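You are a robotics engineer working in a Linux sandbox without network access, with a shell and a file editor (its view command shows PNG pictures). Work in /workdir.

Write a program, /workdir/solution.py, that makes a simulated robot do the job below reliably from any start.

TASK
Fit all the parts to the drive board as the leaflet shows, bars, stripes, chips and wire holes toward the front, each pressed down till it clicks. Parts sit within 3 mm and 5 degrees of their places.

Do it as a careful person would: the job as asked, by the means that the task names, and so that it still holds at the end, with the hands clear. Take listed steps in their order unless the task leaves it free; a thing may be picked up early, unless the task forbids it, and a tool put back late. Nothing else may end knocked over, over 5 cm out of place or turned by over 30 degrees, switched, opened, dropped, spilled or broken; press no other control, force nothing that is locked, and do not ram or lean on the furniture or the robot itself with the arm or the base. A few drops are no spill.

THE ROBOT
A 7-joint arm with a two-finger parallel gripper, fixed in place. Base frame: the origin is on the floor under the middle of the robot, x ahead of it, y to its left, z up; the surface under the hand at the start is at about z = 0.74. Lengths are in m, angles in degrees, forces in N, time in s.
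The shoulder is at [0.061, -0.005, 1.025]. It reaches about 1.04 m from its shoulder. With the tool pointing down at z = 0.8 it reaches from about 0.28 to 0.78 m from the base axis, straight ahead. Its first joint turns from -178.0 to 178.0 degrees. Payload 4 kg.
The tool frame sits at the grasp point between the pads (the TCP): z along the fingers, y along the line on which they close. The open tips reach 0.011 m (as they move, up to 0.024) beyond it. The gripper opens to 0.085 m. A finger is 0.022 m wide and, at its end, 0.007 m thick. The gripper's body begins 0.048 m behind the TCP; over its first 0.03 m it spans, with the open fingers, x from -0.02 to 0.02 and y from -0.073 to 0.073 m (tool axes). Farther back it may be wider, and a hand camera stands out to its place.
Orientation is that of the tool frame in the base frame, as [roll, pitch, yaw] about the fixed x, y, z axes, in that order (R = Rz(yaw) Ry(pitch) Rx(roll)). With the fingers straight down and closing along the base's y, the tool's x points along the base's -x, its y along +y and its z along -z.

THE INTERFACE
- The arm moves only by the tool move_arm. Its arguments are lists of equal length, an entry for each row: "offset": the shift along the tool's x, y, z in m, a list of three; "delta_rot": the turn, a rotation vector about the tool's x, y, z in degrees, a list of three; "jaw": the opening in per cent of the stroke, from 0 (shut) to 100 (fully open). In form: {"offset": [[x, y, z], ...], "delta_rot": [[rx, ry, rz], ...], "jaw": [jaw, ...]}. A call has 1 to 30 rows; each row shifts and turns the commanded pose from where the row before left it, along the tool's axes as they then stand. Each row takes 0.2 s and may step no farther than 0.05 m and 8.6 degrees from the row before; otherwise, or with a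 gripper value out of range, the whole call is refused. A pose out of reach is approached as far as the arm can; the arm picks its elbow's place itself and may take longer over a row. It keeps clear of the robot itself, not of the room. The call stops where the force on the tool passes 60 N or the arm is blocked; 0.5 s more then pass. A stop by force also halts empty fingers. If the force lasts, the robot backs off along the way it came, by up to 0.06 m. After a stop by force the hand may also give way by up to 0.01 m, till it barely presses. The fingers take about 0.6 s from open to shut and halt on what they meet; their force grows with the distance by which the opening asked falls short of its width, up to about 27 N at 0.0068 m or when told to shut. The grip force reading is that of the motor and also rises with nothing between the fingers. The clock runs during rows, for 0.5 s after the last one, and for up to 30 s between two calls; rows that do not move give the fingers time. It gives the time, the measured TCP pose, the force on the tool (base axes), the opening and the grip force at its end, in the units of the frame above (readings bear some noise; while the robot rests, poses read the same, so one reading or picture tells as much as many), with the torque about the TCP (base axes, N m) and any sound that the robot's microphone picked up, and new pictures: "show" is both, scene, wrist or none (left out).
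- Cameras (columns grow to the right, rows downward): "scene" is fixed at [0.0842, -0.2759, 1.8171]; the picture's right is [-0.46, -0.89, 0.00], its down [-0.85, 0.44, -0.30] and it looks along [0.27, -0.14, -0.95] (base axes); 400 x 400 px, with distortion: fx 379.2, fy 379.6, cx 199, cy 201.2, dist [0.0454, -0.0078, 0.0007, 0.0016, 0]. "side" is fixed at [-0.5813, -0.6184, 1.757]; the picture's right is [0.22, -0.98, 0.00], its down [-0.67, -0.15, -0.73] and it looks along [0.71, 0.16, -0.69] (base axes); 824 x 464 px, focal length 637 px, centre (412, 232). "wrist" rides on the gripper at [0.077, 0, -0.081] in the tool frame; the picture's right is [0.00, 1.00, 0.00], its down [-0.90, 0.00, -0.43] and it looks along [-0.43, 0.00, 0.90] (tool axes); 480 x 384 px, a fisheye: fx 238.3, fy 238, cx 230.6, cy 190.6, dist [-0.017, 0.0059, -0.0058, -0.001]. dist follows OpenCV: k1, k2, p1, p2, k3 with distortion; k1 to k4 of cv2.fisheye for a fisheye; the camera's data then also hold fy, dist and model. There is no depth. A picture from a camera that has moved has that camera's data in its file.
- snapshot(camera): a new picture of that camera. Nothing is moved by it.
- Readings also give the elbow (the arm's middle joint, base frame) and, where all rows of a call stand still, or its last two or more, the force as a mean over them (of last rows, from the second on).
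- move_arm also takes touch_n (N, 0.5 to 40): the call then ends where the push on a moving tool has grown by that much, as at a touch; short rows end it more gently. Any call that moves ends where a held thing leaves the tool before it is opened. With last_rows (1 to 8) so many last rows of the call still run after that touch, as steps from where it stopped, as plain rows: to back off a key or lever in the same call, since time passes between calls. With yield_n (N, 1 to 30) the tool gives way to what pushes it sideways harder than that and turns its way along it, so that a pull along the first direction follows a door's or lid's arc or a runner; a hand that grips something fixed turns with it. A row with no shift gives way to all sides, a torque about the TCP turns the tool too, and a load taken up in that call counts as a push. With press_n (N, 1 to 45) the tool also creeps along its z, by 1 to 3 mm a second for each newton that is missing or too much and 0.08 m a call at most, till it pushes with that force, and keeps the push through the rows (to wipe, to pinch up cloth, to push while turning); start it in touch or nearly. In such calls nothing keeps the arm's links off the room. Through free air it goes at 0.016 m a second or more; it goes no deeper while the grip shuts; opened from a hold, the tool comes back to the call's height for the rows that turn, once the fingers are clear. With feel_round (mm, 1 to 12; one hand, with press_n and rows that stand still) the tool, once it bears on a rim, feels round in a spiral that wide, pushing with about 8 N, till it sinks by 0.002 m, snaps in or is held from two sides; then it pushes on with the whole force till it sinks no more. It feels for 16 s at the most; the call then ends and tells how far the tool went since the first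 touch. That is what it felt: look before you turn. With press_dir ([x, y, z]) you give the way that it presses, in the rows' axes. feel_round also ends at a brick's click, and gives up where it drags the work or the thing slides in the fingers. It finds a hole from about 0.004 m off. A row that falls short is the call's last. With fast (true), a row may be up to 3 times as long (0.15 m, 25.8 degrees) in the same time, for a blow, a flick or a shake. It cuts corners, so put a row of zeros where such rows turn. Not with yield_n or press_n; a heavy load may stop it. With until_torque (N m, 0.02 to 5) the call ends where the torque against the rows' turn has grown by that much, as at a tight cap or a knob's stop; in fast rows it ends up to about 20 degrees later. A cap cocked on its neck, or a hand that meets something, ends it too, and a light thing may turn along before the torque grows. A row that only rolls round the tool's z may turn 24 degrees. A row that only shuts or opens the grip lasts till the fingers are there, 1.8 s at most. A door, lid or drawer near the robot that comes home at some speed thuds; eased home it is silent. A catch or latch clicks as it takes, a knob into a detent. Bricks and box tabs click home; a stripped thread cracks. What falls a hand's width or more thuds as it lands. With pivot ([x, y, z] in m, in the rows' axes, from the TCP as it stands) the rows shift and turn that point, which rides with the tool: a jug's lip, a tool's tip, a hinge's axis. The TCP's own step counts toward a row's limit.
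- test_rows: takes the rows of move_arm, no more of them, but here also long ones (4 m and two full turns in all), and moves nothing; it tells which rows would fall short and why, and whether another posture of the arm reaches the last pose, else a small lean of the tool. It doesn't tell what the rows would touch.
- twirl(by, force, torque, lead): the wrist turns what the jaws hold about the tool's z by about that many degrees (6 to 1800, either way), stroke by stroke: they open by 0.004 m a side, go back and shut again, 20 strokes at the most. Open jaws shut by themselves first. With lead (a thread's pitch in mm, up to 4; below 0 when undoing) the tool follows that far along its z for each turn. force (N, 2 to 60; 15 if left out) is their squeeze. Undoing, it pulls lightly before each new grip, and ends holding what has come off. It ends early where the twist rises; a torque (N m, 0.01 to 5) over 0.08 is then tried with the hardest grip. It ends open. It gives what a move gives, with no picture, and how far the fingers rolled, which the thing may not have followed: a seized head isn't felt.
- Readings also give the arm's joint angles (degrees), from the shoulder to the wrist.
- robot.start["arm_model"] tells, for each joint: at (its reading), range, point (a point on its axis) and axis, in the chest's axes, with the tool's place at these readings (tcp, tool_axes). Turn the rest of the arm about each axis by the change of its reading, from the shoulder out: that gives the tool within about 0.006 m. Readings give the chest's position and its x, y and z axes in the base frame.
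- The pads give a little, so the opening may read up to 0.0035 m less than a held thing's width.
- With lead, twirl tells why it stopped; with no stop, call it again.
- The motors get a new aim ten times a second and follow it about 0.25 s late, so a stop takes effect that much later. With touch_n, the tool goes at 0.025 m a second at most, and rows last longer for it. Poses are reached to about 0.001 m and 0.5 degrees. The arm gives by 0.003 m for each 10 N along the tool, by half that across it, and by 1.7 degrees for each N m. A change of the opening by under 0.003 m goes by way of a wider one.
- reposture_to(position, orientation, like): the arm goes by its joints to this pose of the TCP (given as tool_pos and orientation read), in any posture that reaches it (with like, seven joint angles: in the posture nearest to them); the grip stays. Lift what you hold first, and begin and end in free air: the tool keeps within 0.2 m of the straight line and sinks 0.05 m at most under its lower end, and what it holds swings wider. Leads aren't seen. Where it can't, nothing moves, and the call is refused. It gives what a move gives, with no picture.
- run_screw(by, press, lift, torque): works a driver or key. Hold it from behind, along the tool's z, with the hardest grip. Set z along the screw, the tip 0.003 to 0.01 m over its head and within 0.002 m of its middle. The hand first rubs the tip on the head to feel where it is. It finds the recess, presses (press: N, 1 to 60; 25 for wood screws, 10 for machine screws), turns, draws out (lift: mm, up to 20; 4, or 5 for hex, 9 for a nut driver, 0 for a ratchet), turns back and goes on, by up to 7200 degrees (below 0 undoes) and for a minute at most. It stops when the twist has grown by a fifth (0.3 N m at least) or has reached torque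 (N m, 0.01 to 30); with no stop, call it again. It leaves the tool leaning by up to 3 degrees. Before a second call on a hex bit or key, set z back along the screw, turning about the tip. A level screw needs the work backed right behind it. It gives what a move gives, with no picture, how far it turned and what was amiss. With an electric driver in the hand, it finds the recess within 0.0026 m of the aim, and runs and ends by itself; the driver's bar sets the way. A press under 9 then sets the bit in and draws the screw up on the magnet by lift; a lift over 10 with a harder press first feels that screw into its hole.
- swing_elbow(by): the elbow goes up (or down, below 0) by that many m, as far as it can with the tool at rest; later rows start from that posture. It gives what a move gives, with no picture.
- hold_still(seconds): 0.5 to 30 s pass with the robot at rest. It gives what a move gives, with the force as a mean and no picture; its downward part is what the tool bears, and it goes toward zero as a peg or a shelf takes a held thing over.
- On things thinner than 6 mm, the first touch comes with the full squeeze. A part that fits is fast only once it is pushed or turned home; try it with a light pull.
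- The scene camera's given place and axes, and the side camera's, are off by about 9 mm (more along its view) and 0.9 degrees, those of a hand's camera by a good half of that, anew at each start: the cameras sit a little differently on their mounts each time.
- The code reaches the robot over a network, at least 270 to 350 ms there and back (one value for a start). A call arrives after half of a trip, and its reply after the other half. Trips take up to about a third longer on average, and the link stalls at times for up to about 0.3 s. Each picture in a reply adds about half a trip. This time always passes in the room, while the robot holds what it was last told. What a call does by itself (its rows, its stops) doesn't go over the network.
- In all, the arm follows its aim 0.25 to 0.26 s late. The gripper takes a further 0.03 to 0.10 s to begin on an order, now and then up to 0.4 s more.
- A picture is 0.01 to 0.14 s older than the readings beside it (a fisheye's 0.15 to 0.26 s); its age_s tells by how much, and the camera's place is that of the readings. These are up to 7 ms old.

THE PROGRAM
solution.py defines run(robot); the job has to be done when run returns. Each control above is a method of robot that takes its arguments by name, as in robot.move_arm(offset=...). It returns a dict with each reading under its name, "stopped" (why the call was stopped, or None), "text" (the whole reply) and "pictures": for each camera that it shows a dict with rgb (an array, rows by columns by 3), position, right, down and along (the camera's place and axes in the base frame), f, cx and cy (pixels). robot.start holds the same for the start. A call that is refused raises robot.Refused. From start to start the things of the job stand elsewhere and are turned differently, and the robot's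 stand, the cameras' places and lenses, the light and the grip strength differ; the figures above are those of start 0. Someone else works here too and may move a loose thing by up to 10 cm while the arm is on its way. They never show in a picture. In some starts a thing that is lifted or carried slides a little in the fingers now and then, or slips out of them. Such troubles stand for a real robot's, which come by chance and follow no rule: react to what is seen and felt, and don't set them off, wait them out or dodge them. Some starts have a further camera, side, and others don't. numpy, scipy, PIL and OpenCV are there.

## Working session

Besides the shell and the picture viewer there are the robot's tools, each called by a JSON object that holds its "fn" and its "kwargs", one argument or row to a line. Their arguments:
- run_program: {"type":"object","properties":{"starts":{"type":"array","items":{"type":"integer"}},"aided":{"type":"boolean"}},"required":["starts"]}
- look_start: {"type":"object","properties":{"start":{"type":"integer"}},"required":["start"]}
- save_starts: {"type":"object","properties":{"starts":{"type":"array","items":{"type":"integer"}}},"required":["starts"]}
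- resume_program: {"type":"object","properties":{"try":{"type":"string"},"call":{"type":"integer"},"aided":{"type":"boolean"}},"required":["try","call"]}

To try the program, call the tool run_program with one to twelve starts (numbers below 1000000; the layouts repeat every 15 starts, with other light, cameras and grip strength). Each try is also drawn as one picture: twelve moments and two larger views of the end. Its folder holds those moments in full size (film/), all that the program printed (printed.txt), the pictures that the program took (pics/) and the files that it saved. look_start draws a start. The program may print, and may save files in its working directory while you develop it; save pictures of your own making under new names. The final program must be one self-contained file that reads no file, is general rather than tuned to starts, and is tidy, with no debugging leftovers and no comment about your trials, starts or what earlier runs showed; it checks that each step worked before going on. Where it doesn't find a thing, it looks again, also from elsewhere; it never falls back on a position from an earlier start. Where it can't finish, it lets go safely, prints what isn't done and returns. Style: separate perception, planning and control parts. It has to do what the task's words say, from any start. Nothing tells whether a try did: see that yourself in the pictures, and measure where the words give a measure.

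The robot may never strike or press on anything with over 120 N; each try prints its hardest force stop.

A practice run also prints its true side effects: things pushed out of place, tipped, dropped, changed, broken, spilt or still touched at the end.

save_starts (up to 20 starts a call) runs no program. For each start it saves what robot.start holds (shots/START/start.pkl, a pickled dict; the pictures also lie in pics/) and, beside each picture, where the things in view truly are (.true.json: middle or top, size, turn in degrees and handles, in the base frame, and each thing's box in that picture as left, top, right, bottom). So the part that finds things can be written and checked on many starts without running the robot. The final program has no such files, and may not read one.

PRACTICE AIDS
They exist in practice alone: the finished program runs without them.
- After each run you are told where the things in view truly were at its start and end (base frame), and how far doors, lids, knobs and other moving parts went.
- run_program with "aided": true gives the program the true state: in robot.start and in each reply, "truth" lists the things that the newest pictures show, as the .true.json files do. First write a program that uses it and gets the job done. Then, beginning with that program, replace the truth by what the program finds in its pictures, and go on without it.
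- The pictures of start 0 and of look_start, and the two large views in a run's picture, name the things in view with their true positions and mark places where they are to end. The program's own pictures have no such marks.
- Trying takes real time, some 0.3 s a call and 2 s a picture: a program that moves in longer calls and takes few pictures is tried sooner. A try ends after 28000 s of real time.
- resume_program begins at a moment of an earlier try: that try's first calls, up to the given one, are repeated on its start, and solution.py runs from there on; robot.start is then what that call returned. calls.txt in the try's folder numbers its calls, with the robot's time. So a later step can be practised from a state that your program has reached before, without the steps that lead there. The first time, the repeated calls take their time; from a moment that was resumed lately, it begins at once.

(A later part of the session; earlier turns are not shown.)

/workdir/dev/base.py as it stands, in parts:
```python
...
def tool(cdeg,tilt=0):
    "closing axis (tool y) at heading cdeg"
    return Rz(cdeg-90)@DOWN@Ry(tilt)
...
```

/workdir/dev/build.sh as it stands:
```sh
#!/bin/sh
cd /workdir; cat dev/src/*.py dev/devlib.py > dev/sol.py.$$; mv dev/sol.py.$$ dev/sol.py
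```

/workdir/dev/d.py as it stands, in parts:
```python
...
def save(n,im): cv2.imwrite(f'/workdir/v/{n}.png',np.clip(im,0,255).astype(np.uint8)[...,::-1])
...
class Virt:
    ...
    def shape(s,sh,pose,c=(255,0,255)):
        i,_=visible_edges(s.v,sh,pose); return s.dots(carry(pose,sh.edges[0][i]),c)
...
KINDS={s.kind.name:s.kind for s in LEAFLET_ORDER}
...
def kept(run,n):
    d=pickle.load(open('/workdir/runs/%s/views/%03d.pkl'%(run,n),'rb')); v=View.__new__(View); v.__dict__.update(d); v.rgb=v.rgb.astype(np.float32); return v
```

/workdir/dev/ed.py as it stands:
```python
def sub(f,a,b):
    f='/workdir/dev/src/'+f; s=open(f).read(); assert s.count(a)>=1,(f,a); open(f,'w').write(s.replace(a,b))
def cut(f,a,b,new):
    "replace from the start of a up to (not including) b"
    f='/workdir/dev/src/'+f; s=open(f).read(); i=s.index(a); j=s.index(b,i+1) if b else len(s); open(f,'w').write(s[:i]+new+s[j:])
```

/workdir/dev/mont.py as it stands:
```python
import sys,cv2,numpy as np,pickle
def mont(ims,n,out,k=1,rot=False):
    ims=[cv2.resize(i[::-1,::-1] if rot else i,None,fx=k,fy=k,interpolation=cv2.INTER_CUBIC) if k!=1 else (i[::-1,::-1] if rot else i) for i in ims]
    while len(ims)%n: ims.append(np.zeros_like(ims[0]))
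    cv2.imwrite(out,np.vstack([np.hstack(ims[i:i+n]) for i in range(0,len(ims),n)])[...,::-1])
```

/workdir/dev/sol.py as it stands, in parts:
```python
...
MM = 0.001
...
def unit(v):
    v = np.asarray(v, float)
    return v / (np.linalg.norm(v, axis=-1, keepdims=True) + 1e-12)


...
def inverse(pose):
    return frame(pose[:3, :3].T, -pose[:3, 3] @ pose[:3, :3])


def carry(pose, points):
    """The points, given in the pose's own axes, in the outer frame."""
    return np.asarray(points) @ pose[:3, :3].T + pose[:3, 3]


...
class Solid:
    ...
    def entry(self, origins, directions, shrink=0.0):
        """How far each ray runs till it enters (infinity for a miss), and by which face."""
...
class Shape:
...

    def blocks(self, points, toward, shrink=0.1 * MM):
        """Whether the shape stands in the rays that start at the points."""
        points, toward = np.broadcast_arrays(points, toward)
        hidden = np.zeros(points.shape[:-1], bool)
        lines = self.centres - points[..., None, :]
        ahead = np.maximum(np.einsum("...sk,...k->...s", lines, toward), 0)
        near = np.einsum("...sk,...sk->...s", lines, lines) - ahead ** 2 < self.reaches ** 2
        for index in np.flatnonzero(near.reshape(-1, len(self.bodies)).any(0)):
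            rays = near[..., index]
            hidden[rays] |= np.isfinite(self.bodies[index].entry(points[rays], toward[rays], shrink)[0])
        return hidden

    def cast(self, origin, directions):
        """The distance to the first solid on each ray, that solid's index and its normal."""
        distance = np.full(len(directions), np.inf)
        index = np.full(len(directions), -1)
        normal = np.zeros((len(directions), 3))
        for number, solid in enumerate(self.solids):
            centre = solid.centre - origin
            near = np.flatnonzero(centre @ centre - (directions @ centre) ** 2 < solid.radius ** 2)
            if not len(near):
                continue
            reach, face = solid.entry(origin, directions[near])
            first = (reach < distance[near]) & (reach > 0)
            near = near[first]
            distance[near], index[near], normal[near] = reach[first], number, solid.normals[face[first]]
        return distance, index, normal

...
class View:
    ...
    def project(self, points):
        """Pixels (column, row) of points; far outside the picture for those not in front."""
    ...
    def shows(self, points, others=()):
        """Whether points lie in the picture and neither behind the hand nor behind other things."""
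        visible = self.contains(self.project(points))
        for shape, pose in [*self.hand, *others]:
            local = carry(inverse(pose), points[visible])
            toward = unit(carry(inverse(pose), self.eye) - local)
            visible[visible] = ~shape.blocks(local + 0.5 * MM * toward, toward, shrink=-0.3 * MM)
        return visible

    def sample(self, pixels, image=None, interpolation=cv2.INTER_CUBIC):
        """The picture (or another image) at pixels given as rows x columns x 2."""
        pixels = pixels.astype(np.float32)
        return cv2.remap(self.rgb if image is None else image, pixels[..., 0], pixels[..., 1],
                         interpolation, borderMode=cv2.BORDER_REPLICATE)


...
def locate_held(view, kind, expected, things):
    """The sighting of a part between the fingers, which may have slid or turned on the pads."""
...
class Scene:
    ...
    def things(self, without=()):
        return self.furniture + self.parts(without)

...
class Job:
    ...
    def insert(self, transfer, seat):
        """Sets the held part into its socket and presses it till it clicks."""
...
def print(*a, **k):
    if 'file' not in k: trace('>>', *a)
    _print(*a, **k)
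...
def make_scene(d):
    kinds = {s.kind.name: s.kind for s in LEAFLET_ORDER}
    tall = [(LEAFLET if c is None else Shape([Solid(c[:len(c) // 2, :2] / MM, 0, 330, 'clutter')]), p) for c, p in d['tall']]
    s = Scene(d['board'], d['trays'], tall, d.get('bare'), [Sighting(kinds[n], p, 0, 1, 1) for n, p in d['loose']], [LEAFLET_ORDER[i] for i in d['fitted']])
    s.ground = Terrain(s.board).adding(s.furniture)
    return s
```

```bash
cd /workdir; sed -n 224,236p runs/012_start12/replies.txt | sed 's/| chest position.*1.0\]\]//; s/force: [^|]*|//g; s/wrist_torque: [^|]*|//' | cut -c1-600; echo; sed -n 279,290p runs/012_start12/replies.txt | sed 's/| chest position.*1.0\]\]//; s/force: [^|]*|//g; s/wrist_torque: [^|]*|//' | cut -c1-500
```

```text
224 move_arm {'offset': 3, 'delta_rot': 3, 'jaw': 3} t: 432.3 | tool_pos: [0.4497, -0.0523, 0.7822] | orientation: [179.8, -3.4, 180.0] |   grip_width: 0.0289 | gripper_ joint angles: [-31.4, 42.8, -35.3, 111.8, -143.2, -41.0, -27.0] | elbow: [0.2999, -0.1539, 1.3366] | joints allow a turn about the tool's z of: [170.0, -230.0] 
225 test_rows {'offset': 16, 'delta_rot': 16, 'jaw': 16} would fall short: row 14, 15, 16 (row 14: joint 7 at its end (1 is at the shoulder); short by 0.025 m and 10.0 degrees; another posture of the arm reaches the last pose)
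226 test_rows {'offset': 16, 'delta_rot': 16, 'jaw': 16} would fall short: row 14, 15, 16 (row 14: joint 7 at its end (1 is at the shoulder); short by 0.023 m and 6.0 degrees; another posture of the arm reaches the last pose)
227 test_rows {'offset': 16, 'delta_rot': 16, 'jaw': 16} would fall short: row 14, 15, 16 (row 14: joint 7 at its end (1 is at the shoulder); short by 0.028 m and 14.0 degrees; another posture of the arm reaches the last pose)
228 test_rows {'offset': 11, 'delta_rot': 11, 'jaw': 11} every row is in reach
229 move_arm {'offset': 10, 'delta_rot': 10, 'jaw': 10} t: 436.7 | tool_pos: [0.4519, -0.0513, 1.0076] | orientation: [179.8, -3.4, 180.0] |  mean   grip_width: 0.0289 | gripper_ joint angles: [-42.1, 23.8, -49.8, 93.0, -161.9, -75.4, -11.1] | elbow: [0.1804, -0.1159, 1.412] | joints allow a turn about the tool's z of: [170.0, -230.0] 
230 move_arm {'offset': 2, 'delta_rot': 2, 'jaw': 2} t: 438.0 | tool_pos: [0.4519, -0.0514, 1.0074] | orientation: [179.8, -3.5, 180.0] |  mean   grip_width: 0.0289 | gripper_ joint angles: [-42.1, 23.9, -49.8, 93.0, -161.9, -75.4, -11.1] | elbow: [0.1804, -0.1159, 1.412] | joints allow a turn about the tool's z of: [170.0, -230.0] 
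232 test_rows {'offset': 18, 'delta_rot': 18, 'jaw': 18} every row is in reach
233 move_arm {'offset': 17, 'delta_rot': 17, 'jaw': 17} t: 443.1 | tool_pos: [0.2883, -0.41, 0.8083] | orientation: [-180.0, -7.5, 179.9] |   grip_width: 0.0289 | gripper_ joint angles: [-78.2, 46.5, -35.2, 95.1, -142.1, -56.0, 26.2] | elbow: [0.1156, -0.3028, 1.3159] | joints allow a turn about the tool's z of: [230.0, -170.0] 
234 move_arm {'offset': 2, 'delta_rot': 2, 'jaw': 2} t: 444.4 | tool_pos: [0.2902, -0.411, 0.7925] | orientation: [-180.0, -7.5, -180.0] |   grip_width: 0.0289 | gripper_ joint angles: [-77.4, 48.1, -34.3, 95.3, -141.1, -54.4, 25.3] | elbow: [0.1197, -0.304, 1.3093] | joints allow a turn about the tool's z of: [220.0, -170.0] 
235 move_arm {'offset': 2, 'delta_rot': 2, 'jaw': 2} t: 445.7 | tool_pos: [0.29, -0.4106, 0.7814] | orientation: [-180.0, -7.5, -180.0] |   grip_width: 0.0289 | gripper_ joint angles: [-77.1, 49.1, -33.6, 95.7, -140.3, -53.0, 24.6] | elbow: [0.1233, -0.3104, 1.305] | joints allow a turn about the tool's z of: [220.0, -170.0] 
236 move_arm {'offset': 4, 'delta_rot': 4, 'jaw': 4, 'touch_n': 2} t: 447.3 | tool_pos: [0.2893, -0.4114, 0.7687] | orientation: [-180.0, -7.5, -180.0] |   grip_width: 0.0289 | gripper_ joint angles: [-76.8, 50.3, -32.9, 96.0, -139.4, -51.6, 23.9] | elbow: [0.1278, -0.314, 1.2962] | joints allow a turn about the tool's z of: [220.0, -170.0] 
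237 move_arm {'offset': 7, 'delta_rot': 7, 'jaw': 7, 'touch_n': 2} t: 449.0 | tool_pos: [0.2894, -0.4116, 0.7671] | orientation: [-180.0, -7.5, -180.0] |   grip_width: 0.0289 | gripper_ joint angles: [-76.7, 50.5, -32.7, 95.9, -139.2, -51.4, 23.8] | elbow: [0.1291, -0.3128, 1.2916] | joints allow a turn about the tool's z of: [220.0, -170.0]  | stopped in row 4: the force on the tool changed by as much as was asked; the commanded pose now lies on the row's line, as far along as the tool got

280 test_rows {'offset': 19, 'delta_rot': 19, 'jaw': 19} would fall short: row 5, 6, 7, 8, 9, 10, 11, 12, 13, 14, 15, 16, 17 (row 5: joint 6, 7 at its end (1 is at the shoulder); short by 0.004 m and 7.0 degrees; another posture of the arm reaches the last pose)
281 test_rows {'offset': 19, 'delta_rot': 19, 'jaw': 19} would fall short: row 8, 9, 10, 11, 12, 13, 14, 15, 16, 17 (row 8: joint 6, 7 at its end (1 is at the shoulder); short by 0.004 m and 3.0 degrees; another posture of the arm reaches the last pose)
282 test_rows {'offset': 19, 'delta_rot': 19, 'jaw': 19} would fall short: row 6, 7, 8, 9, 10, 11, 12, 13, 14, 15, 16, 17 (row 6: joint 6, 7 at its end (1 is at the shoulder); short by 0.007 m and 6.0 degrees; another posture of the arm reaches the last pose)
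283 test_rows {'offset': 13, 'delta_rot': 13, 'jaw': 13} every row is in reach
284 move_arm {'offset': 12, 'delta_rot': 12, 'jaw': 12} t: 530.3 | tool_pos: [0.2839, 0.2386, 1.0091] | orientation: [180.0, 20.1, 79.7] |   grip_width: 0.0397 | gripper_ joint angles: [8.8, 47.4, -88.6, 93.6, -139.7, -105.3, 158.5] | elbow: [0.3633, 0.0369, 1.3122] | joints allow a turn about the tool's z of: [360.0, -30.0] 
285 move_arm {'offset': 2, 'delta_rot': 2, 'jaw': 2} t: 531.5 | tool_pos: [0.284, 0.2386, 1.0089] | orientation: [180.0, 20.2, 79.7] |  mean   grip_width: 0.0397 | gripper_ joint angles: [8.8, 47.5, -88.5, 93.5, -139.7, -105.4, 158.5] | elbow: [0.3633, 0.0369, 1.3122] | joints allow a turn about the tool's z of: [360.0, -30.0] 
286 reposture_to {'position': [0.20690813605461292, 0.23850700217396661, 1.01], 'orientation': [179.9999502449679, -44.99996902531749, 172.45505133064958], 'like': [13.859020387555034, 24.28606567052435, -22.316340575600037, 102.6203603472452, -20.86708772306534, 89.0585851787618, 142.22424162576243]} t: 543.8 | tool_pos: [0.2069, 0.2384, 1.0101] | orientation: [180.0, -45.0, 172.3] |   grip_width: 0.0397 | gripper_ joint angles: [13.3, 25.1, -22.9, 102.0, -20.5, 88.9, 141.9] | elbow: [0.2343, 0
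287 test_rows {'offset': 14, 'delta_rot': 14, 'jaw': 14} every row is in reach
288 move_arm {'offset': 13, 'delta_rot': 13, 'jaw': 13} t: 547.7 | tool_pos: [0.4316, 0.3665, 0.8195] | orientation: [-179.9, -45.1, 172.3] |   grip_width: 0.0397 | gripper_ joint angles: [24.5, 70.7, -16.2, 45.2, -13.5, 99.7, 139.3] | elbow: [0.4241, 0.1591, 1.1653] | joints allow a turn about the tool's z of: [330.0, -40.0] 
289 move_arm {'offset': 3, 'delta_rot': 3, 'jaw': 3} t: 549.1 | tool_pos: [0.4318, 0.3678, 0.7977] | orientation: [-180.0, -45.0, 172.3] |   grip_width: 0.0397 | gripper_ joint angles: [24.6, 72.6, -16.2, 45.1, -13.1, 98.1, 140.0] | elbow: [0.4276, 0.161, 1.1508] | joints allow a turn about the tool's z of: [330.0, -40.0] 
290 move_arm {'offset': 1, 'delta_rot': 1, 'jaw': 1, 'show': 'wrist'} t: 550.2 | tool_pos: [0.4318, 0.3678, 0.7979] | orientation: [-180.0, -45.0, 172.3] |  mean   grip_width: 0.0397 | gripper_ joint angles: [24.6, 72.6, -16.2, 45.1, -13.1, 98.1, 140.0] | elbow: [0.4276, 0.161, 1.1508] | joints allow a turn about the tool's z of: [330.0, -40.0] 
291 move_arm {'offset': 2, 'delta_rot': 2, 'jaw': 2} t: 551.8 | tool_pos: [0.4244, 0.3686, 0.7909] | orientation: [-180.0, -45.1, 172.3] |   grip_width: 0.0397 | gripper_ joint angles: [24.6, 72.3, -16.4, 47.4, -13.0, 96.1, 140.3] | elbow: [0.423, 0.1599, 1.1547] | joints allow a turn about the tool's z of: [340.0, -50.0] 
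```

```bash
cd /workdir
python3 - <<'EOF'
import sys; sys.path.insert(0,'dev')
from ed import *
cut('10_geometry.py','    def blocks(','    def cast(','''    def blocks(self, points, toward, shrink=0.1 * MM, length=np.inf):
        """Whether the shape stands in the rays, so long, that start at the points."""
        points, toward = np.broadcast_arrays(points, toward)
        first = np.full(points.shape[:-1], np.inf)
        lines = self.centres - points[..., None, :]
        ahead = np.maximum(np.einsum("...sk,...k->...s", lines, toward), 0)
        near = np.einsum("...sk,...sk->...s", lines, lines) - ahead ** 2 < self.reaches ** 2
        for index in np.flatnonzero(near.reshape(-1, len(self.bodies)).any(0)):
            rays = near[..., index]
            first[rays] = np.minimum(first[rays], self.bodies[index].entry(points[rays], toward[rays], shrink)[0])
        return first < length

''')
sub('30_views.py','''            toward = unit(carry(inverse(pose), self.eye) - local)
            visible[visible] = ~shape.blocks(local + 0.5 * MM * toward, toward, shrink=-0.3 * MM)''','''            sight = carry(inverse(pose), self.eye) - local
            length = np.linalg.norm(sight, axis=-1)
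            visible[visible] = ~shape.blocks(local + 0.5 * MM * unit(sight), unit(sight), -0.3 * MM, length)''')
EOF
cat > dev/h1.py <<'EOF'
from d import *
import sol
sol.trace=lambda *a: print(*a)
ims=[]
for run,n in [('012_start7',23),('012_start7',31),('012_start7',39),('012_start7',47),('012_start12',22),('012_start12',44),('012_start12',30),('012_start7',18)]:
    v=kept(run,n); sc=make_scene(v.scene); name,grip,w=v.scene['load']; k=KINDS[name]
    s=locate_held(v,k,v.tool@grip,sc.things())
    P=carry(v.tool@grip,k.shape.middle); V=Virt(v,P,0.035,300); V.im=np.ascontiguousarray((255*(V.im/255.)**0.6).astype(np.uint8))
    ims.append(V.shape(k.shape,v.tool@grip).im); print(v.gain, v.sample(v.project(P)[None,None])[0,0])
save('h1',np.vstack([np.hstack(ims[:4]),np.hstack(ims[4:])]))
EOF
cd dev; python3 h1.py
```

```text
Traceback (most recent call last):
  File "/workdir/dev/h1.py", line 7, in <module>
    s=locate_held(v,k,v.tool@grip,sc.things())
  File "/workdir/dev/sol.py", line 1270, in locate_held
    trace('held', *[(int(s.score), round(s.colour, 2), round(s.edges, 2), offset(s.pose, expected, axes, shape.middle)) for s in (kept, moved)])  # DEV
    ~~~~~^^^^^^^^^^^^^^^^^^^^^^^^^^^^^^^^^^^^^^^^^^^^^^^^^^^^^^^^^^^^^^^^^^^^^^^^^^^^^^^^^^^^^^^^^^^^^^^^^^^^^^^^^^^^^^^^^^^^^^^^^^^^^^^^^^^^^^^
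  File "/workdir/dev/h1.py", line 3, in <lambda>
    sol.trace=lambda *a: print(*a)
                         ~~~~~^^^^
  File "/workdir/dev/sol.py", line 2222, in print
    if 'file' not in k: trace('>>', *a)
                        ~~~~~^^^^^^^^^^
  File "/workdir/dev/h1.py", line 3, in <lambda>
    sol.trace=lambda *a: print(*a)
                         ~~~~~^^^^
  File "/workdir/dev/sol.py", line 2222, in print
    if 'file' not in k: trace('>>', *a)
                        ~~~~~^^^^^^^^^^
  File "/workdir/dev/h1.py", line 3, in <lambda>
    sol.trace=lambda *a: print(*a)
                         ~~~~~^^^^
  File "/workdir/dev/sol.py", line 2222, in print
    if 'file' not in k: trace('>>', *a)
                        ~~~~~^^^^^^^^^^
  File "/workdir/dev/h1.py", line 3, in <lambda>
    sol.trace=lambda *a: print(*a)
                         ~~~~~^^^^
  File "/workdir/dev/sol.py", line 2222, in print
    if 'file' not in k: trace('>>', *a)
                        ~~~~~^^^^^^^^^^
  File "/workdir/dev/h1.py", line 3, in <lambda>
    sol.trace=lambda *a: print(*a)
                         ~~~~~^^^^
  File "/workdir/dev/sol.py", line 2222, in print
    if 'file' not in k: trace('>>', *a)
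                        ~~~~~^^^^^^^^^^
  File "/workdir/dev/h1.py", line 3, in <lambda>
    sol.trace=lambda *a: print(*a)
                         ~~~~~^^^^
  File "/workdir/dev/sol.py", line 2222, in print
    if 'file' not in k: trace('>>', *a)
                        ~~~~~^^^^^^^^^^
  File "/workdir/dev/h1.py", line 3, in <lambda>
    sol.trace=lambda *a: print(*a)
                         ~~~~~^^^^
  File "/workdir/dev/sol.py", line 2222, in print
    if 'file' not in k: trace('>>', *a)
                        ~~~~~^^^^^^^^^^
  File "/workdir/dev/h1.py", line 3, in <lambda>
    sol.trace=lambda *a: print(*a)
                         ~~~~~^^^^
  File "/workdir/dev/sol.py", line 2222, in print
    if 'file' not in k: trace('>>', *a)
                        ~~~~~^^^^^^^^^^
  File "/workdir/dev/h1.py", line 3, in <lambda>
    sol.trace=lambda *a: print(*a)
                         ~~~~~^^^^
  File "/workdir/dev/sol.py", line 2222, in print
    if 'file' not in k: trace('>>', *a)
                        ~~~~~^^^^^^^^^^
  File "/workdir/dev/h1.py", line 3, in <lambda>
    sol.trace=lambda *a: print(*a)
                         ~~~~~^^^^
  File "/workdir/dev/sol.py", line 2222, in print
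    if 'file' not in k: trace('>>', *a)
                        ~~~~~^^^^^^^^^^
  File "/workdir/dev/h1.py", line 3, in <lambda>
    sol.trace=lambda *a: print(*a)
                         ~~~~~^^^^
  File "/workdir/dev/sol.py", line 2222, in print
    if 'file' not in k: trace('>>', *a)
                        ~~~~~^^^^^^^^^^
  File "/workdir/dev/h1.py", line 3, in <lambda>
    sol.trace=lambda *a: print(*a)
                         ~~~~~^^^^
  File "/workdir/dev/sol.py", line 2222, in print
    if 'file' not in k: trace('>>', *a)
                        ~~~~~^^^^^^^^^^
  File "/workdir/dev/h1.py", line 3, in <lambda>
    sol.trace=lambda *a: print(*a)
                         ~~~~~^^^^
  File "/workdir/dev/sol.py", line 2222, in print
    if 'file' not in k: trace('>>', *a)
                        ~~~~~^^^^^^^^^^
  File "/workdir/dev/h1.py", line 3, in <lambda>
    sol.trace=lambda *a: print(*a)
                         ~~~~~^^^^
  File "/workdir/dev/sol.py", line 2222, in print
    if 'file' not in k: trace('>>', *a)
                        ~~~~~^^^^^^^^^^
  File "/workdir/dev/h1.py", line 3, in <lambda>
    sol.trace=lambda *a: print(*a)
                         ~~~~~^^^^
  File "/workdir/dev/sol.py", line 2222, in print
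    if 'file' not in k: trace('>>', *a)
                        ~~~~~^^^^^^^^^^
  File "/workdir/dev/h1.py", line 3, in <lambda>
    sol.trace=lambda *a: print(*a)
                         ~~~~~^^^^
  File "/workdir/dev/sol.py", line 2222, in print
    if 'file' not in k: trace('>>', *a)
                        ~~~~~^^^^^^^^^^
  File "/workdir/dev/h1.py", line 3, in <lambda>
    sol.trace=lambda *a: print(*a)
                         ~~~~~^^^^
  File "/workdir/dev/sol.py", line 2222, in print
    if 'file' not in k: trace('>>', *a)
                        ~~~~~^^^^^^^^^^
  File "/workdir/dev/h1.py", line 3, in <lambda>
    sol.trace=lambda *a: print(*a)
                         ~~~~~^^^^
  File "/workdir/dev/sol.py", line 2222, in print
    if 'file' not in k: trace('>>', *a)
                        ~~~~~^^^^^^^^^^
  File "/workdir/dev/h1.py", line 3, in <lambda>
    sol.trace=lambda *a: print(*a)
                         ~~~~~^^^^
  File "/workdir/dev/sol.py", line 2222, in print
    if 'file' not in k: trace('>>', *a)
                        ~~~~~^^^^^^^^^^
  File "/workdir/dev/h1.py", line 3, in <lambda>
    sol.trace=lambda *a: print(*a)
                         ~~~~~^^^^
  File "/workdir/dev/sol.py", line 2222, in print
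    if 'file' not in k: trace('>>', *a)
                        ~~~~~^^^^^^^^^^
  File "/workdir/dev/h1.py", line 3, in <lambda>
    sol.trace=lambda *a: print(*a)
                         ~~~~~^^^^
  File "/workdir/dev/sol.py", line 2222, in print
    if 'file' not in k: trace('>>', *a)
                        ~~~~~^^^^^^^^^^
  File "/workdir/dev/h1.py", line 3, in <lambda>
    sol.trace=lambda *a: print(*a)
                         ~~~~~^^^^
  File "/workdir/dev/sol.py", line 2222, in print
    if 'file' not in k: trace('>>', *a)
                        ~~~~~^^^^^^^^^^
  File "/workdir/dev/h1.py", line 3, in <lambda>
    sol.trace=lambda *a: print(*a)
                         ~~~~~^^^^
  File "/workdir/dev/sol.py", line 2222, in print
    if 'file' not in k: trace('>>', *a)
                        ~~~~~^^^^^^^^^^
  File "/workdir/dev/h1.py", line 3, in <lambda>
    sol.trace=lambda *a: print(*a)
                         ~~~~~^^^^
  File "/workdir/dev/sol.py", line 2222, in print
    if 'file' not in k: trace('>>', *a)
                        ~~~~~^^^^^^^^^^
  File "/workdir/dev/h1.py", line 3, in <lambda>
    sol.trace=lambda *a: print(*a)
                         ~~~~~^^^^
  File "/workdir/dev/sol.py", line 2222, in print
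    if 'file' not in k: trace('>>', *a)
                        ~~~~~^^^^^^^^^^
  File "/workdir/dev/h1.py", line 3, in <lambda>
    sol.trace=lambda *a: print(*a)
                         ~~~~~^^^^
  File "/workdir/dev/sol.py", line 2222, in print
    if 'file' not in k: trace('>>', *a)
                        ~~~~~^^^^^^^^^^
  File "/workdir/dev/h1.py", line 3, in <lambda>
    sol.trace=lambda *a: print(*a)
                         ~~~~~^^^^
  File "/workdir/dev/sol.py", line 2222, in print
    if 'file' not in k: trace('>>', *a)
                        ~~~~~^^^^^^^^^^
  File "/workdir/dev/h1.py", line 3, in <lambda>
    sol.trace=lambda *a: print(*a)
                         ~~~~~^^^^
  File "/workdir/dev/sol.py", line 2222, in print
    if 'file' not in k: trace('>>', *a)
                        ~~~~~^^^^^^^^^^
  File "/workdir/dev/h1.py", line 3, in <lambda>
    sol.trace=lambda *a: print(*a)
                         ~~~~~^^^^
  File "/workdir/dev/sol.py", line 2222, in print
    if 'file' not in k: trace('>>', *a)
                        ~~~~~^^^^^^^^^^
  File "/workdir/dev/h1.py", line 3, in <lambda>
    sol.trace=lambda *a: print(*a)
                         ~~~~~^^^^
  File "/workdir/dev/sol.py", line 2222, in print
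    if 'file' not in k: trace('>>', *a)
                        ~~~~~^^^^^^^^^^
  File "/workdir/dev/h1.py", line 3, in <lambda>
    sol.trace=lambda *a: print(*a)
                         ~~~~~^^^^
  File "/workdir/dev/sol.py", line 2222, in print
    if 'file' not in k: trace('>>', *a)
                        ~~~~~^^^^^^^^^^
  File "/workdir/dev/h1.py", line 3, in <lambda>
    sol.trace=lambda *a: print(*a)
                         ~~~~~^^^^
  File "/workdir/dev/sol.py", line 2222, in print
    if 'file' not in k: trace('>>', *a)
                        ~~~~~^^^^^^^^^^
  File "/workdir/dev/h1.py", line 3, in <lambda>
    sol.trace=lambda *a: print(*a)
                         ~~~~~^^^^
  File "/workdir/dev/sol.py", line 2222, in print
    if 'file' not in k: trace('>>', *a)
                        ~~~~~^^^^^^^^^^
  File "/workdir/dev/h1.py", line 3, in <lambda>
    sol.trace=lambda *a: print(*a)
                         ~~~~~^^^^
  File "/workdir/dev/sol.py", line 2222, in print
    if 'file' not in k: trace('>>', *a)
                        ~~~~~^^^^^^^^^^
  File "/workdir/dev/h1.py", line 3, in <lambda>
    sol.trace=lambda *a: print(*a)
                         ~~~~~^^^^
  File "/workdir/dev/sol.py", line 2222, in print
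    if 'file' not in k: trace('>>', *a)
                        ~~~~~^^^^^^^^^^
  File "/workdir/dev/h1.py", line 3, in <lambda>
    sol.trace=lambda *a: print(*a)
                         ~~~~~^^^^
  File "/workdir/dev/sol.py", line 2222, in print
    if 'file' not in k: trace('>>', *a)
                        ~~~~~^^^^^^^^^^
  File "/workdir/dev/h1.py", line 3, in <lambda>
    sol.trace=lambda *a: print(*a)
                         ~~~~~^^^^
  File "/workdir/dev/sol.py", line 2222, in print
    if 'file' not in k: trace('>>', *a)
                        ~~~~~^^^^^^^^^^
  File "/workdir/dev/h1.py", line 3, in <lambda>
    sol.trace=lambda *a: print(*a)
                         ~~~~~^^^^
  File "/workdir/dev/sol.py", line 2222, in print
    if 'file' not in k: trace('>>', *a)
                        ~~~~~^^^^^^^^^^
  File "/workdir/dev/h1.py", line 3, in <lambda>
    sol.trace=lambda *a: print(*a)
                         ~~~~~^^^^
  File "/workdir/dev/sol.py", line 2222, in print
    if 'file' not in k: trace('>>', *a)
                        ~~~~~^^^^^^^^^^
  File "/workdir/dev/h1.py", line 3, in <lambda>
    sol.trace=lambda *a: print(*a)
                         ~~~~~^^^^
  File "/workdir/dev/sol.py", line 2222, in print
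    if 'file' not in k: trace('>>', *a)
                        ~~~~~^^^^^^^^^^
  File "/workdir/dev/h1.py", line 3, in <lambda>
    sol.trace=lambda *a: print(*a)
                         ~~~~~^^^^
  File "/workdir/dev/sol.py", line 2222, in print
    if 'file' not in k: trace('>>', *a)
                        ~~~~~^^^^^^^^^^
  File "/workdir/dev/h1.py", line 3, in <lambda>
    sol.trace=lambda *a: print(*a)
                         ~~~~~^^^^
  File "/workdir/dev/sol.py", line 2222, in print
    if 'file' not in k: trace('>>', *a)
                        ~~~~~^^^^^^^^^^
  File "/workdir/dev/h1.py", line 3, in <lambda>
    sol.trace=lambda *a: print(*a)
                         ~~~~~^^^^
  File "/workdir/dev/sol.py", line 2222, in print
    if 'file' not in k: trace('>>', *a)
                        ~~~~~^^^^^^^^^^
  File "/workdir/dev/h1.py", line 3, in <lambda>
    sol.trace=lambda *a: print(*a)
                         ~~~~~^^^^
  File "/workdir/dev/sol.py", line 2222, in print
    if 'file' not in k: trace('>>', *a)
                        ~~~~~^^^^^^^^^^
  File "/workdir/dev/h1.py", line 3, in <lambda>
    sol.trace=lambda *a: print(*a)
                         ~~~~~^^^^
  File "/workdir/dev/sol.py", line 2222, in print
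    if 'file' not in k: trace('>>', *a)
                        ~~~~~^^^^^^^^^^
  File "/workdir/dev/h1.py", line 3, in <lambda>
    sol.trace=lambda *a: print(*a)
                         ~~~~~^^^^
  File "/workdir/dev/sol.py", line 2222, in print
    if 'file' not in k: trace('>>', *a)
                        ~~~~~^^^^^^^^^^
  File "/workdir/dev/h1.py", line 3, in <lambda>
    sol.trace=lambda *a: print(*a)
                         ~~~~~^^^^
  File "/workdir/dev/sol.py", line 2222, in print
    if 'file' not in k: trace('>>', *a)
                        ~~~~~^^^^^^^^^^
  File "/workdir/dev/h1.py", line 3, in <lambda>
    sol.trace=lambda *a: print(*a)
                         ~~~~~^^^^
  File "/workdir/dev/sol.py", line 2222, in print
    if 'file' not in k: trace('>>', *a)
                        ~~~~~^^^^^^^^^^
  File "/workdir/dev/h1.py", line 3, in <lambda>
    sol.trace=lambda *a: print(*a)
                         ~~~~~^^^^
  File "/workdir/dev/sol.py", line 2222, in print
    if 'file' not in k: trace('>>', *a)
                        ~~~~~^^^^^^^^^^
  File "/workdir/dev/h1.py", line 3, in <lambda>
    sol.trace=lambda *a: print(*a)
                         ~~~~~^^^^
  File "/workdir/dev/sol.py", line 2222, in print
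    if 'file' not in k: trace('>>', *a)
                        ~~~~~^^^^^^^^^^
  File "/workdir/dev/h1.py", line 3, in <lambda>
    sol.trace=lambda *a: print(*a)
                         ~~~~~^^^^
  File "/workdir/dev/sol.py", line 2222, in print
    if 'file' not in k: trace('>>', *a)
                        ~~~~~^^^^^^^^^^
  File "/workdir/dev/h1.py", line 3, in <lambda>
    sol.trace=lambda *a: print(*a)
                         ~~~~~^^^^
  File "/workdir/dev/sol.py", line 2222, in print
    if 'file' not in k: trace('>>', *a)
                        ~~~~~^^^^^^^^^^
  File "/workdir/dev/h1.py", line 3, in <lambda>
    sol.trace=lambda *a: print(*a)
                         ~~~~~^^^^
  File "/workdir/dev/sol.py", line 2222, in print
    if 'file' not in k: trace('>>', *a)
                        ~~~~~^^^^^^^^^^
  File "/workdir/dev/h1.py", line 3, in <lambda>
    sol.trace=lambda *a: print(*a)
                         ~~~~~^^^^
  File "/workdir/dev/sol.py", line 2222, in print
    if 'file' not in k: trace('>>', *a)
                        ~~~~~^^^^^^^^^^
  File "/workdir/dev/h1.py", line 3, in <lambda>
    sol.trace=lambda *a: print(*a)
                         ~~~~~^^^^
  File "/workdir/dev/sol.py", line 2222, in print
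    if 'file' not in k: trace('>>', *a)
                        ~~~~~^^^^^^^^^^
  File "/workdir/dev/h1.py", line 3, in <lambda>
    sol.trace=lambda *a: print(*a)
                         ~~~~~^^^^
  File "/workdir/dev/sol.py", line 2222, in print
    if 'file' not in k: trace('>>', *a)
                        ~~~~~^^^^^^^^^^
  File "/workdir/dev/h1.py", line 3, in <lambda>
    sol.trace=lambda *a: print(*a)
                         ~~~~~^^^^
  File "/workdir/dev/sol.py", line 2222, in print
    if 'file' not in k: trace('>>', *a)
                        ~~~~~^^^^^^^^^^
  File "/workdir/dev/h1.py", line 3, in <lambda>
    sol.trace=lambda *a: print(*a)
                         ~~~~~^^^^
  File "/workdir/dev/sol.py", line 2222, in print
    if 'file' not in k: trace('>>', *a)
                        ~~~~~^^^^^^^^^^
  File "/workdir/dev/h1.py", line 3, in <lambda>
    sol.trace=lambda *a: print(*a)
< truncated lines 357-2640 >
  File "/workdir/dev/h1.py", line 3, in <lambda>
    sol.trace=lambda *a: print(*a)
                         ~~~~~^^^^
  File "/workdir/dev/sol.py", line 2222, in print
    if 'file' not in k: trace('>>', *a)
                        ~~~~~^^^^^^^^^^
  File "/workdir/dev/h1.py", line 3, in <lambda>
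    sol.trace=lambda *a: print(*a)
                         ~~~~~^^^^
  File "/workdir/dev/sol.py", line 2222, in print
    if 'file' not in k: trace('>>', *a)
                        ~~~~~^^^^^^^^^^
  File "/workdir/dev/h1.py", line 3, in <lambda>
    sol.trace=lambda *a: print(*a)
                         ~~~~~^^^^
  File "/workdir/dev/sol.py", line 2222, in print
    if 'file' not in k: trace('>>', *a)
                        ~~~~~^^^^^^^^^^
  File "/workdir/dev/h1.py", line 3, in <lambda>
    sol.trace=lambda *a: print(*a)
                         ~~~~~^^^^
  File "/workdir/dev/sol.py", line 2222, in print
    if 'file' not in k: trace('>>', *a)
                        ~~~~~^^^^^^^^^^
  File "/workdir/dev/h1.py", line 3, in <lambda>
    sol.trace=lambda *a: print(*a)
                         ~~~~~^^^^
  File "/workdir/dev/sol.py", line 2222, in print
    if 'file' not in k: trace('>>', *a)
                        ~~~~~^^^^^^^^^^
  File "/workdir/dev/h1.py", line 3, in <lambda>
    sol.trace=lambda *a: print(*a)
                         ~~~~~^^^^
  File "/workdir/dev/sol.py", line 2222, in print
    if 'file' not in k: trace('>>', *a)
                        ~~~~~^^^^^^^^^^
  File "/workdir/dev/h1.py", line 3, in <lambda>
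    sol.trace=lambda *a: print(*a)
                         ~~~~~^^^^
  File "/workdir/dev/sol.py", line 2222, in print
    if 'file' not in k: trace('>>', *a)
                        ~~~~~^^^^^^^^^^
  File "/workdir/dev/h1.py", line 3, in <lambda>
    sol.trace=lambda *a: print(*a)
                         ~~~~~^^^^
  File "/workdir/dev/sol.py", line 2222, in print
    if 'file' not in k: trace('>>', *a)
                        ~~~~~^^^^^^^^^^
  File "/workdir/dev/h1.py", line 3, in <lambda>
    sol.trace=lambda *a: print(*a)
                         ~~~~~^^^^
  File "/workdir/dev/sol.py", line 2222, in print
    if 'file' not in k: trace('>>', *a)
                        ~~~~~^^^^^^^^^^
  File "/workdir/dev/h1.py", line 3, in <lambda>
    sol.trace=lambda *a: print(*a)
                         ~~~~~^^^^
  File "/workdir/dev/sol.py", line 2222, in print
    if 'file' not in k: trace('>>', *a)
                        ~~~~~^^^^^^^^^^
  File "/workdir/dev/h1.py", line 3, in <lambda>
    sol.trace=lambda *a: print(*a)
                         ~~~~~^^^^
  File "/workdir/dev/sol.py", line 2222, in print
    if 'file' not in k: trace('>>', *a)
                        ~~~~~^^^^^^^^^^
  File "/workdir/dev/h1.py", line 3, in <lambda>
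    sol.trace=lambda *a: print(*a)
                         ~~~~~^^^^
  File "/workdir/dev/sol.py", line 2222, in print
    if 'file' not in k: trace('>>', *a)
                        ~~~~~^^^^^^^^^^
  File "/workdir/dev/h1.py", line 3, in <lambda>
    sol.trace=lambda *a: print(*a)
                         ~~~~~^^^^
  File "/workdir/dev/sol.py", line 2222, in print
    if 'file' not in k: trace('>>', *a)
                        ~~~~~^^^^^^^^^^
  File "/workdir/dev/h1.py", line 3, in <lambda>
    sol.trace=lambda *a: print(*a)
                         ~~~~~^^^^
  File "/workdir/dev/sol.py", line 2222, in print
    if 'file' not in k: trace('>>', *a)
                        ~~~~~^^^^^^^^^^
  File "/workdir/dev/h1.py", line 3, in <lambda>
    sol.trace=lambda *a: print(*a)
                         ~~~~~^^^^
  File "/workdir/dev/sol.py", line 2222, in print
    if 'file' not in k: trace('>>', *a)
                        ~~~~~^^^^^^^^^^
  File "/workdir/dev/h1.py", line 3, in <lambda>
    sol.trace=lambda *a: print(*a)
                         ~~~~~^^^^
  File "/workdir/dev/sol.py", line 2222, in print
    if 'file' not in k: trace('>>', *a)
                        ~~~~~^^^^^^^^^^
  File "/workdir/dev/h1.py", line 3, in <lambda>
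    sol.trace=lambda *a: print(*a)
                         ~~~~~^^^^
  File "/workdir/dev/sol.py", line 2222, in print
    if 'file' not in k: trace('>>', *a)
                        ~~~~~^^^^^^^^^^
  File "/workdir/dev/h1.py", line 3, in <lambda>
    sol.trace=lambda *a: print(*a)
                         ~~~~~^^^^
  File "/workdir/dev/sol.py", line 2222, in print
    if 'file' not in k: trace('>>', *a)
                        ~~~~~^^^^^^^^^^
  File "/workdir/dev/h1.py", line 3, in <lambda>
    sol.trace=lambda *a: print(*a)
                         ~~~~~^^^^
  File "/workdir/dev/sol.py", line 2222, in print
    if 'file' not in k: trace('>>', *a)
                        ~~~~~^^^^^^^^^^
  File "/workdir/dev/h1.py", line 3, in <lambda>
    sol.trace=lambda *a: print(*a)
                         ~~~~~^^^^
  File "/workdir/dev/sol.py", line 2222, in print
    if 'file' not in k: trace('>>', *a)
                        ~~~~~^^^^^^^^^^
  File "/workdir/dev/h1.py", line 3, in <lambda>
    sol.trace=lambda *a: print(*a)
                         ~~~~~^^^^
  File "/workdir/dev/sol.py", line 2222, in print
    if 'file' not in k: trace('>>', *a)
                        ~~~~~^^^^^^^^^^
  File "/workdir/dev/h1.py", line 3, in <lambda>
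    sol.trace=lambda *a: print(*a)
                         ~~~~~^^^^
  File "/workdir/dev/sol.py", line 2222, in print
    if 'file' not in k: trace('>>', *a)
                        ~~~~~^^^^^^^^^^
  File "/workdir/dev/h1.py", line 3, in <lambda>
    sol.trace=lambda *a: print(*a)
                         ~~~~~^^^^
  File "/workdir/dev/sol.py", line 2222, in print
    if 'file' not in k: trace('>>', *a)
                        ~~~~~^^^^^^^^^^
  File "/workdir/dev/h1.py", line 3, in <lambda>
    sol.trace=lambda *a: print(*a)
                         ~~~~~^^^^
  File "/workdir/dev/sol.py", line 2222, in print
    if 'file' not in k: trace('>>', *a)
                        ~~~~~^^^^^^^^^^
  File "/workdir/dev/h1.py", line 3, in <lambda>
    sol.trace=lambda *a: print(*a)
                         ~~~~~^^^^
  File "/workdir/dev/sol.py", line 2222, in print
    if 'file' not in k: trace('>>', *a)
                        ~~~~~^^^^^^^^^^
  File "/workdir/dev/h1.py", line 3, in <lambda>
    sol.trace=lambda *a: print(*a)
                         ~~~~~^^^^
  File "/workdir/dev/sol.py", line 2222, in print
    if 'file' not in k: trace('>>', *a)
                        ~~~~~^^^^^^^^^^
  File "/workdir/dev/h1.py", line 3, in <lambda>
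    sol.trace=lambda *a: print(*a)
                         ~~~~~^^^^
  File "/workdir/dev/sol.py", line 2222, in print
    if 'file' not in k: trace('>>', *a)
                        ~~~~~^^^^^^^^^^
  File "/workdir/dev/h1.py", line 3, in <lambda>
    sol.trace=lambda *a: print(*a)
                         ~~~~~^^^^
  File "/workdir/dev/sol.py", line 2222, in print
    if 'file' not in k: trace('>>', *a)
                        ~~~~~^^^^^^^^^^
  File "/workdir/dev/h1.py", line 3, in <lambda>
    sol.trace=lambda *a: print(*a)
                         ~~~~~^^^^
  File "/workdir/dev/sol.py", line 2222, in print
    if 'file' not in k: trace('>>', *a)
                        ~~~~~^^^^^^^^^^
  File "/workdir/dev/h1.py", line 3, in <lambda>
    sol.trace=lambda *a: print(*a)
                         ~~~~~^^^^
  File "/workdir/dev/sol.py", line 2222, in print
    if 'file' not in k: trace('>>', *a)
                        ~~~~~^^^^^^^^^^
  File "/workdir/dev/h1.py", line 3, in <lambda>
    sol.trace=lambda *a: print(*a)
                         ~~~~~^^^^
  File "/workdir/dev/sol.py", line 2222, in print
    if 'file' not in k: trace('>>', *a)
                        ~~~~~^^^^^^^^^^
  File "/workdir/dev/h1.py", line 3, in <lambda>
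    sol.trace=lambda *a: print(*a)
                         ~~~~~^^^^
  File "/workdir/dev/sol.py", line 2222, in print
    if 'file' not in k: trace('>>', *a)
                        ~~~~~^^^^^^^^^^
  File "/workdir/dev/h1.py", line 3, in <lambda>
    sol.trace=lambda *a: print(*a)
                         ~~~~~^^^^
  File "/workdir/dev/sol.py", line 2222, in print
    if 'file' not in k: trace('>>', *a)
                        ~~~~~^^^^^^^^^^
  File "/workdir/dev/h1.py", line 3, in <lambda>
    sol.trace=lambda *a: print(*a)
                         ~~~~~^^^^
  File "/workdir/dev/sol.py", line 2222, in print
    if 'file' not in k: trace('>>', *a)
                        ~~~~~^^^^^^^^^^
  File "/workdir/dev/h1.py", line 3, in <lambda>
    sol.trace=lambda *a: print(*a)
                         ~~~~~^^^^
  File "/workdir/dev/sol.py", line 2222, in print
    if 'file' not in k: trace('>>', *a)
                        ~~~~~^^^^^^^^^^
  File "/workdir/dev/h1.py", line 3, in <lambda>
    sol.trace=lambda *a: print(*a)
                         ~~~~~^^^^
  File "/workdir/dev/sol.py", line 2222, in print
    if 'file' not in k: trace('>>', *a)
                        ~~~~~^^^^^^^^^^
  File "/workdir/dev/h1.py", line 3, in <lambda>
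    sol.trace=lambda *a: print(*a)
                         ~~~~~^^^^
  File "/workdir/dev/sol.py", line 2222, in print
    if 'file' not in k: trace('>>', *a)
                        ~~~~~^^^^^^^^^^
  File "/workdir/dev/h1.py", line 3, in <lambda>
    sol.trace=lambda *a: print(*a)
                         ~~~~~^^^^
  File "/workdir/dev/sol.py", line 2222, in print
    if 'file' not in k: trace('>>', *a)
                        ~~~~~^^^^^^^^^^
  File "/workdir/dev/h1.py", line 3, in <lambda>
    sol.trace=lambda *a: print(*a)
                         ~~~~~^^^^
  File "/workdir/dev/sol.py", line 2222, in print
    if 'file' not in k: trace('>>', *a)
                        ~~~~~^^^^^^^^^^
  File "/workdir/dev/h1.py", line 3, in <lambda>
    sol.trace=lambda *a: print(*a)
                         ~~~~~^^^^
  File "/workdir/dev/sol.py", line 2222, in print
    if 'file' not in k: trace('>>', *a)
                        ~~~~~^^^^^^^^^^
  File "/workdir/dev/h1.py", line 3, in <lambda>
    sol.trace=lambda *a: print(*a)
                         ~~~~~^^^^
  File "/workdir/dev/sol.py", line 2222, in print
    if 'file' not in k: trace('>>', *a)
                        ~~~~~^^^^^^^^^^
  File "/workdir/dev/h1.py", line 3, in <lambda>
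    sol.trace=lambda *a: print(*a)
                         ~~~~~^^^^
  File "/workdir/dev/sol.py", line 2222, in print
    if 'file' not in k: trace('>>', *a)
                        ~~~~~^^^^^^^^^^
  File "/workdir/dev/h1.py", line 3, in <lambda>
    sol.trace=lambda *a: print(*a)
                         ~~~~~^^^^
  File "/workdir/dev/sol.py", line 2222, in print
    if 'file' not in k: trace('>>', *a)
                        ~~~~~^^^^^^^^^^
  File "/workdir/dev/h1.py", line 3, in <lambda>
    sol.trace=lambda *a: print(*a)
                         ~~~~~^^^^
  File "/workdir/dev/sol.py", line 2222, in print
    if 'file' not in k: trace('>>', *a)
                        ~~~~~^^^^^^^^^^
  File "/workdir/dev/h1.py", line 3, in <lambda>
    sol.trace=lambda *a: print(*a)
                         ~~~~~^^^^
  File "/workdir/dev/sol.py", line 2222, in print
    if 'file' not in k: trace('>>', *a)
                        ~~~~~^^^^^^^^^^
  File "/workdir/dev/h1.py", line 3, in <lambda>
    sol.trace=lambda *a: print(*a)
                         ~~~~~^^^^
  File "/workdir/dev/sol.py", line 2222, in print
    if 'file' not in k: trace('>>', *a)
                        ~~~~~^^^^^^^^^^
  File "/workdir/dev/h1.py", line 3, in <lambda>
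    sol.trace=lambda *a: print(*a)
                         ~~~~~^^^^
  File "/workdir/dev/sol.py", line 2222, in print
    if 'file' not in k: trace('>>', *a)
                        ~~~~~^^^^^^^^^^
  File "/workdir/dev/h1.py", line 3, in <lambda>
    sol.trace=lambda *a: print(*a)
                         ~~~~~^^^^
  File "/workdir/dev/sol.py", line 2222, in print
    if 'file' not in k: trace('>>', *a)
                        ~~~~~^^^^^^^^^^
  File "/workdir/dev/h1.py", line 3, in <lambda>
    sol.trace=lambda *a: print(*a)
                         ~~~~~^^^^
  File "/workdir/dev/sol.py", line 2222, in print
    if 'file' not in k: trace('>>', *a)
                        ~~~~~^^^^^^^^^^
  File "/workdir/dev/h1.py", line 3, in <lambda>
    sol.trace=lambda *a: print(*a)
                         ~~~~~^^^^
  File "/workdir/dev/sol.py", line 2222, in print
    if 'file' not in k: trace('>>', *a)
                        ~~~~~^^^^^^^^^^
  File "/workdir/dev/h1.py", line 3, in <lambda>
    sol.trace=lambda *a: print(*a)
                         ~~~~~^^^^
  File "/workdir/dev/sol.py", line 2222, in print
    if 'file' not in k: trace('>>', *a)
                        ~~~~~^^^^^^^^^^
  File "/workdir/dev/h1.py", line 3, in <lambda>
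    sol.trace=lambda *a: print(*a)
                         ~~~~~^^^^
  File "/workdir/dev/sol.py", line 2222, in print
    if 'file' not in k: trace('>>', *a)
                        ~~~~~^^^^^^^^^^
  File "/workdir/dev/h1.py", line 3, in <lambda>
    sol.trace=lambda *a: print(*a)
                         ~~~~~^^^^
  File "/workdir/dev/sol.py", line 2222, in print
    if 'file' not in k: trace('>>', *a)
                        ~~~~~^^^^^^^^^^
  File "/workdir/dev/h1.py", line 3, in <lambda>
    sol.trace=lambda *a: print(*a)
                         ~~~~~^^^^
  File "/workdir/dev/sol.py", line 2222, in print
    if 'file' not in k: trace('>>', *a)
                        ~~~~~^^^^^^^^^^
  File "/workdir/dev/h1.py", line 3, in <lambda>
    sol.trace=lambda *a: print(*a)
                         ~~~~~^^^^
  File "/workdir/dev/sol.py", line 2222, in print
    if 'file' not in k: trace('>>', *a)
                        ~~~~~^^^^^^^^^^
  File "/workdir/dev/h1.py", line 3, in <lambda>
    sol.trace=lambda *a: print(*a)
                         ~~~~~^^^^
  File "/workdir/dev/sol.py", line 2222, in print
    if 'file' not in k: trace('>>', *a)
                        ~~~~~^^^^^^^^^^
  File "/workdir/dev/h1.py", line 3, in <lambda>
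    sol.trace=lambda *a: print(*a)
                         ~~~~~^^^^
  File "/workdir/dev/sol.py", line 2222, in print
    if 'file' not in k: trace('>>', *a)
                        ~~~~~^^^^^^^^^^
  File "/workdir/dev/h1.py", line 3, in <lambda>
    sol.trace=lambda *a: print(*a)
                         ~~~~~^^^^
  File "/workdir/dev/sol.py", line 2222, in print
    if 'file' not in k: trace('>>', *a)
                        ~~~~~^^^^^^^^^^
  File "/workdir/dev/h1.py", line 3, in <lambda>
    sol.trace=lambda *a: print(*a)
                         ~~~~~^^^^
  File "/workdir/dev/sol.py", line 2222, in print
    if 'file' not in k: trace('>>', *a)
                        ~~~~~^^^^^^^^^^
  File "/workdir/dev/h1.py", line 3, in <lambda>
    sol.trace=lambda *a: print(*a)
                         ~~~~~^^^^
  File "/workdir/dev/sol.py", line 2222, in print
    if 'file' not in k: trace('>>', *a)
                        ~~~~~^^^^^^^^^^
RecursionError: maximum recursion depth exceeded
```

View /workdir/v/h1.png

```text
The path /workdir/v/h1.png does not exist. Please provide a valid path.
```

```bash
cd /workdir; cat >> dev/d.py <<'EOF'
sys.tracebacklimit=-6 if False else 8
import builtins, sol
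print=builtins.print
sol.print=builtins.print
sol.trace=lambda *a: builtins.print(*[round(x,2) if isinstance(x,float) else x for x in a])
EOF
cd dev; sed -i '/^import sol$/d; /^sol.trace=/d' h1.py; sed -i "s/round(s.colour, 2), round(s.edges, 2), offset/'%.2f %.2f' % (s.colour, s.edges), offset/" src/50_parts.py; python3 h1.py 2>&1 | tail -20 | cut -c1-220
```

```text
held (-230, '-0.08 0.82', '[-0.168  1.059  0.956][ 0.217 -0.447  0.041]') (-210, '-0.08 0.82', '[-0.888  0.961  1.794][ 0.03  -0.472  0.071]')
[0.933 0.911 0.908] [61.21  59.298 18.446]
held (-909, '-0.13 0.60', '[-0.265 -0.45   0.807][-0.405 -1.833 -0.097]') (-960, '-0.15 0.77', '[-0.862 -0.414  1.261][-0.375  3.031  0.087]')
[1.013 0.985 0.978] [84.657 81.757 23.668]
held (-3521, '-0.50 0.83', '[0.4   0.721 0.756][ 0.415 -1.875 -0.099]') (-2643, '-0.44 0.48', '[-4.012  0.696  1.834][  0.301 -28.68   -0.305]')
[0.928 0.903 0.898] [50.836 30.847 25.592]
held (-3901, '-0.55 0.82', '[ 0.055  0.952 -0.076][-0.062  1.401  0.328]') (-3012, '-0.52 0.44', '[-7.546  0.525  4.693][ -0.187 -35.123   0.083]')
[0.941 0.917 0.912] [17.396 29.105 37.332]
held (-1832, '-0.24 0.74', '[-0.208  1.004  1.224][0.944 4.331 0.089]') (-1309, '-0.19 0.78', '[-2.931  0.668  4.628][ 0.434 -1.239 -0.05 ]')
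[0.777 0.797 0.846] [65.081 60.059 17.914]
held (-2493, '-0.37 0.76', '[-1.07   0.8   -0.159][ 0.406  1.07  -0.153]') (-2589, '-0.38 0.81', '[-0.896  0.805 -0.711][ 0.341 -0.303  0.016]')
[0.806 0.825 0.872] [31.868 42.069 50.086]
held (4673, '0.68 0.43', '[-0.693  0.914 -0.515][ 0.425 -3.265  0.237]') (5403, '0.69 0.80', '[ 0.786 -0.166 -3.671][ 0.215  2.557 -0.506]')
[0.918 0.927 0.976] [143.535 131.234  68.511]
held (7416, '0.67 0.52', '[-0.627 -0.054 -0.639][ 0.076 -0.096 -0.184]') (8138, '0.79 0.80', '[-4.089  1.12   2.923][ 0.357 -3.424 -0.079]')
[0.967 0.932 0.921] [118.165 111.165  60.093]
```

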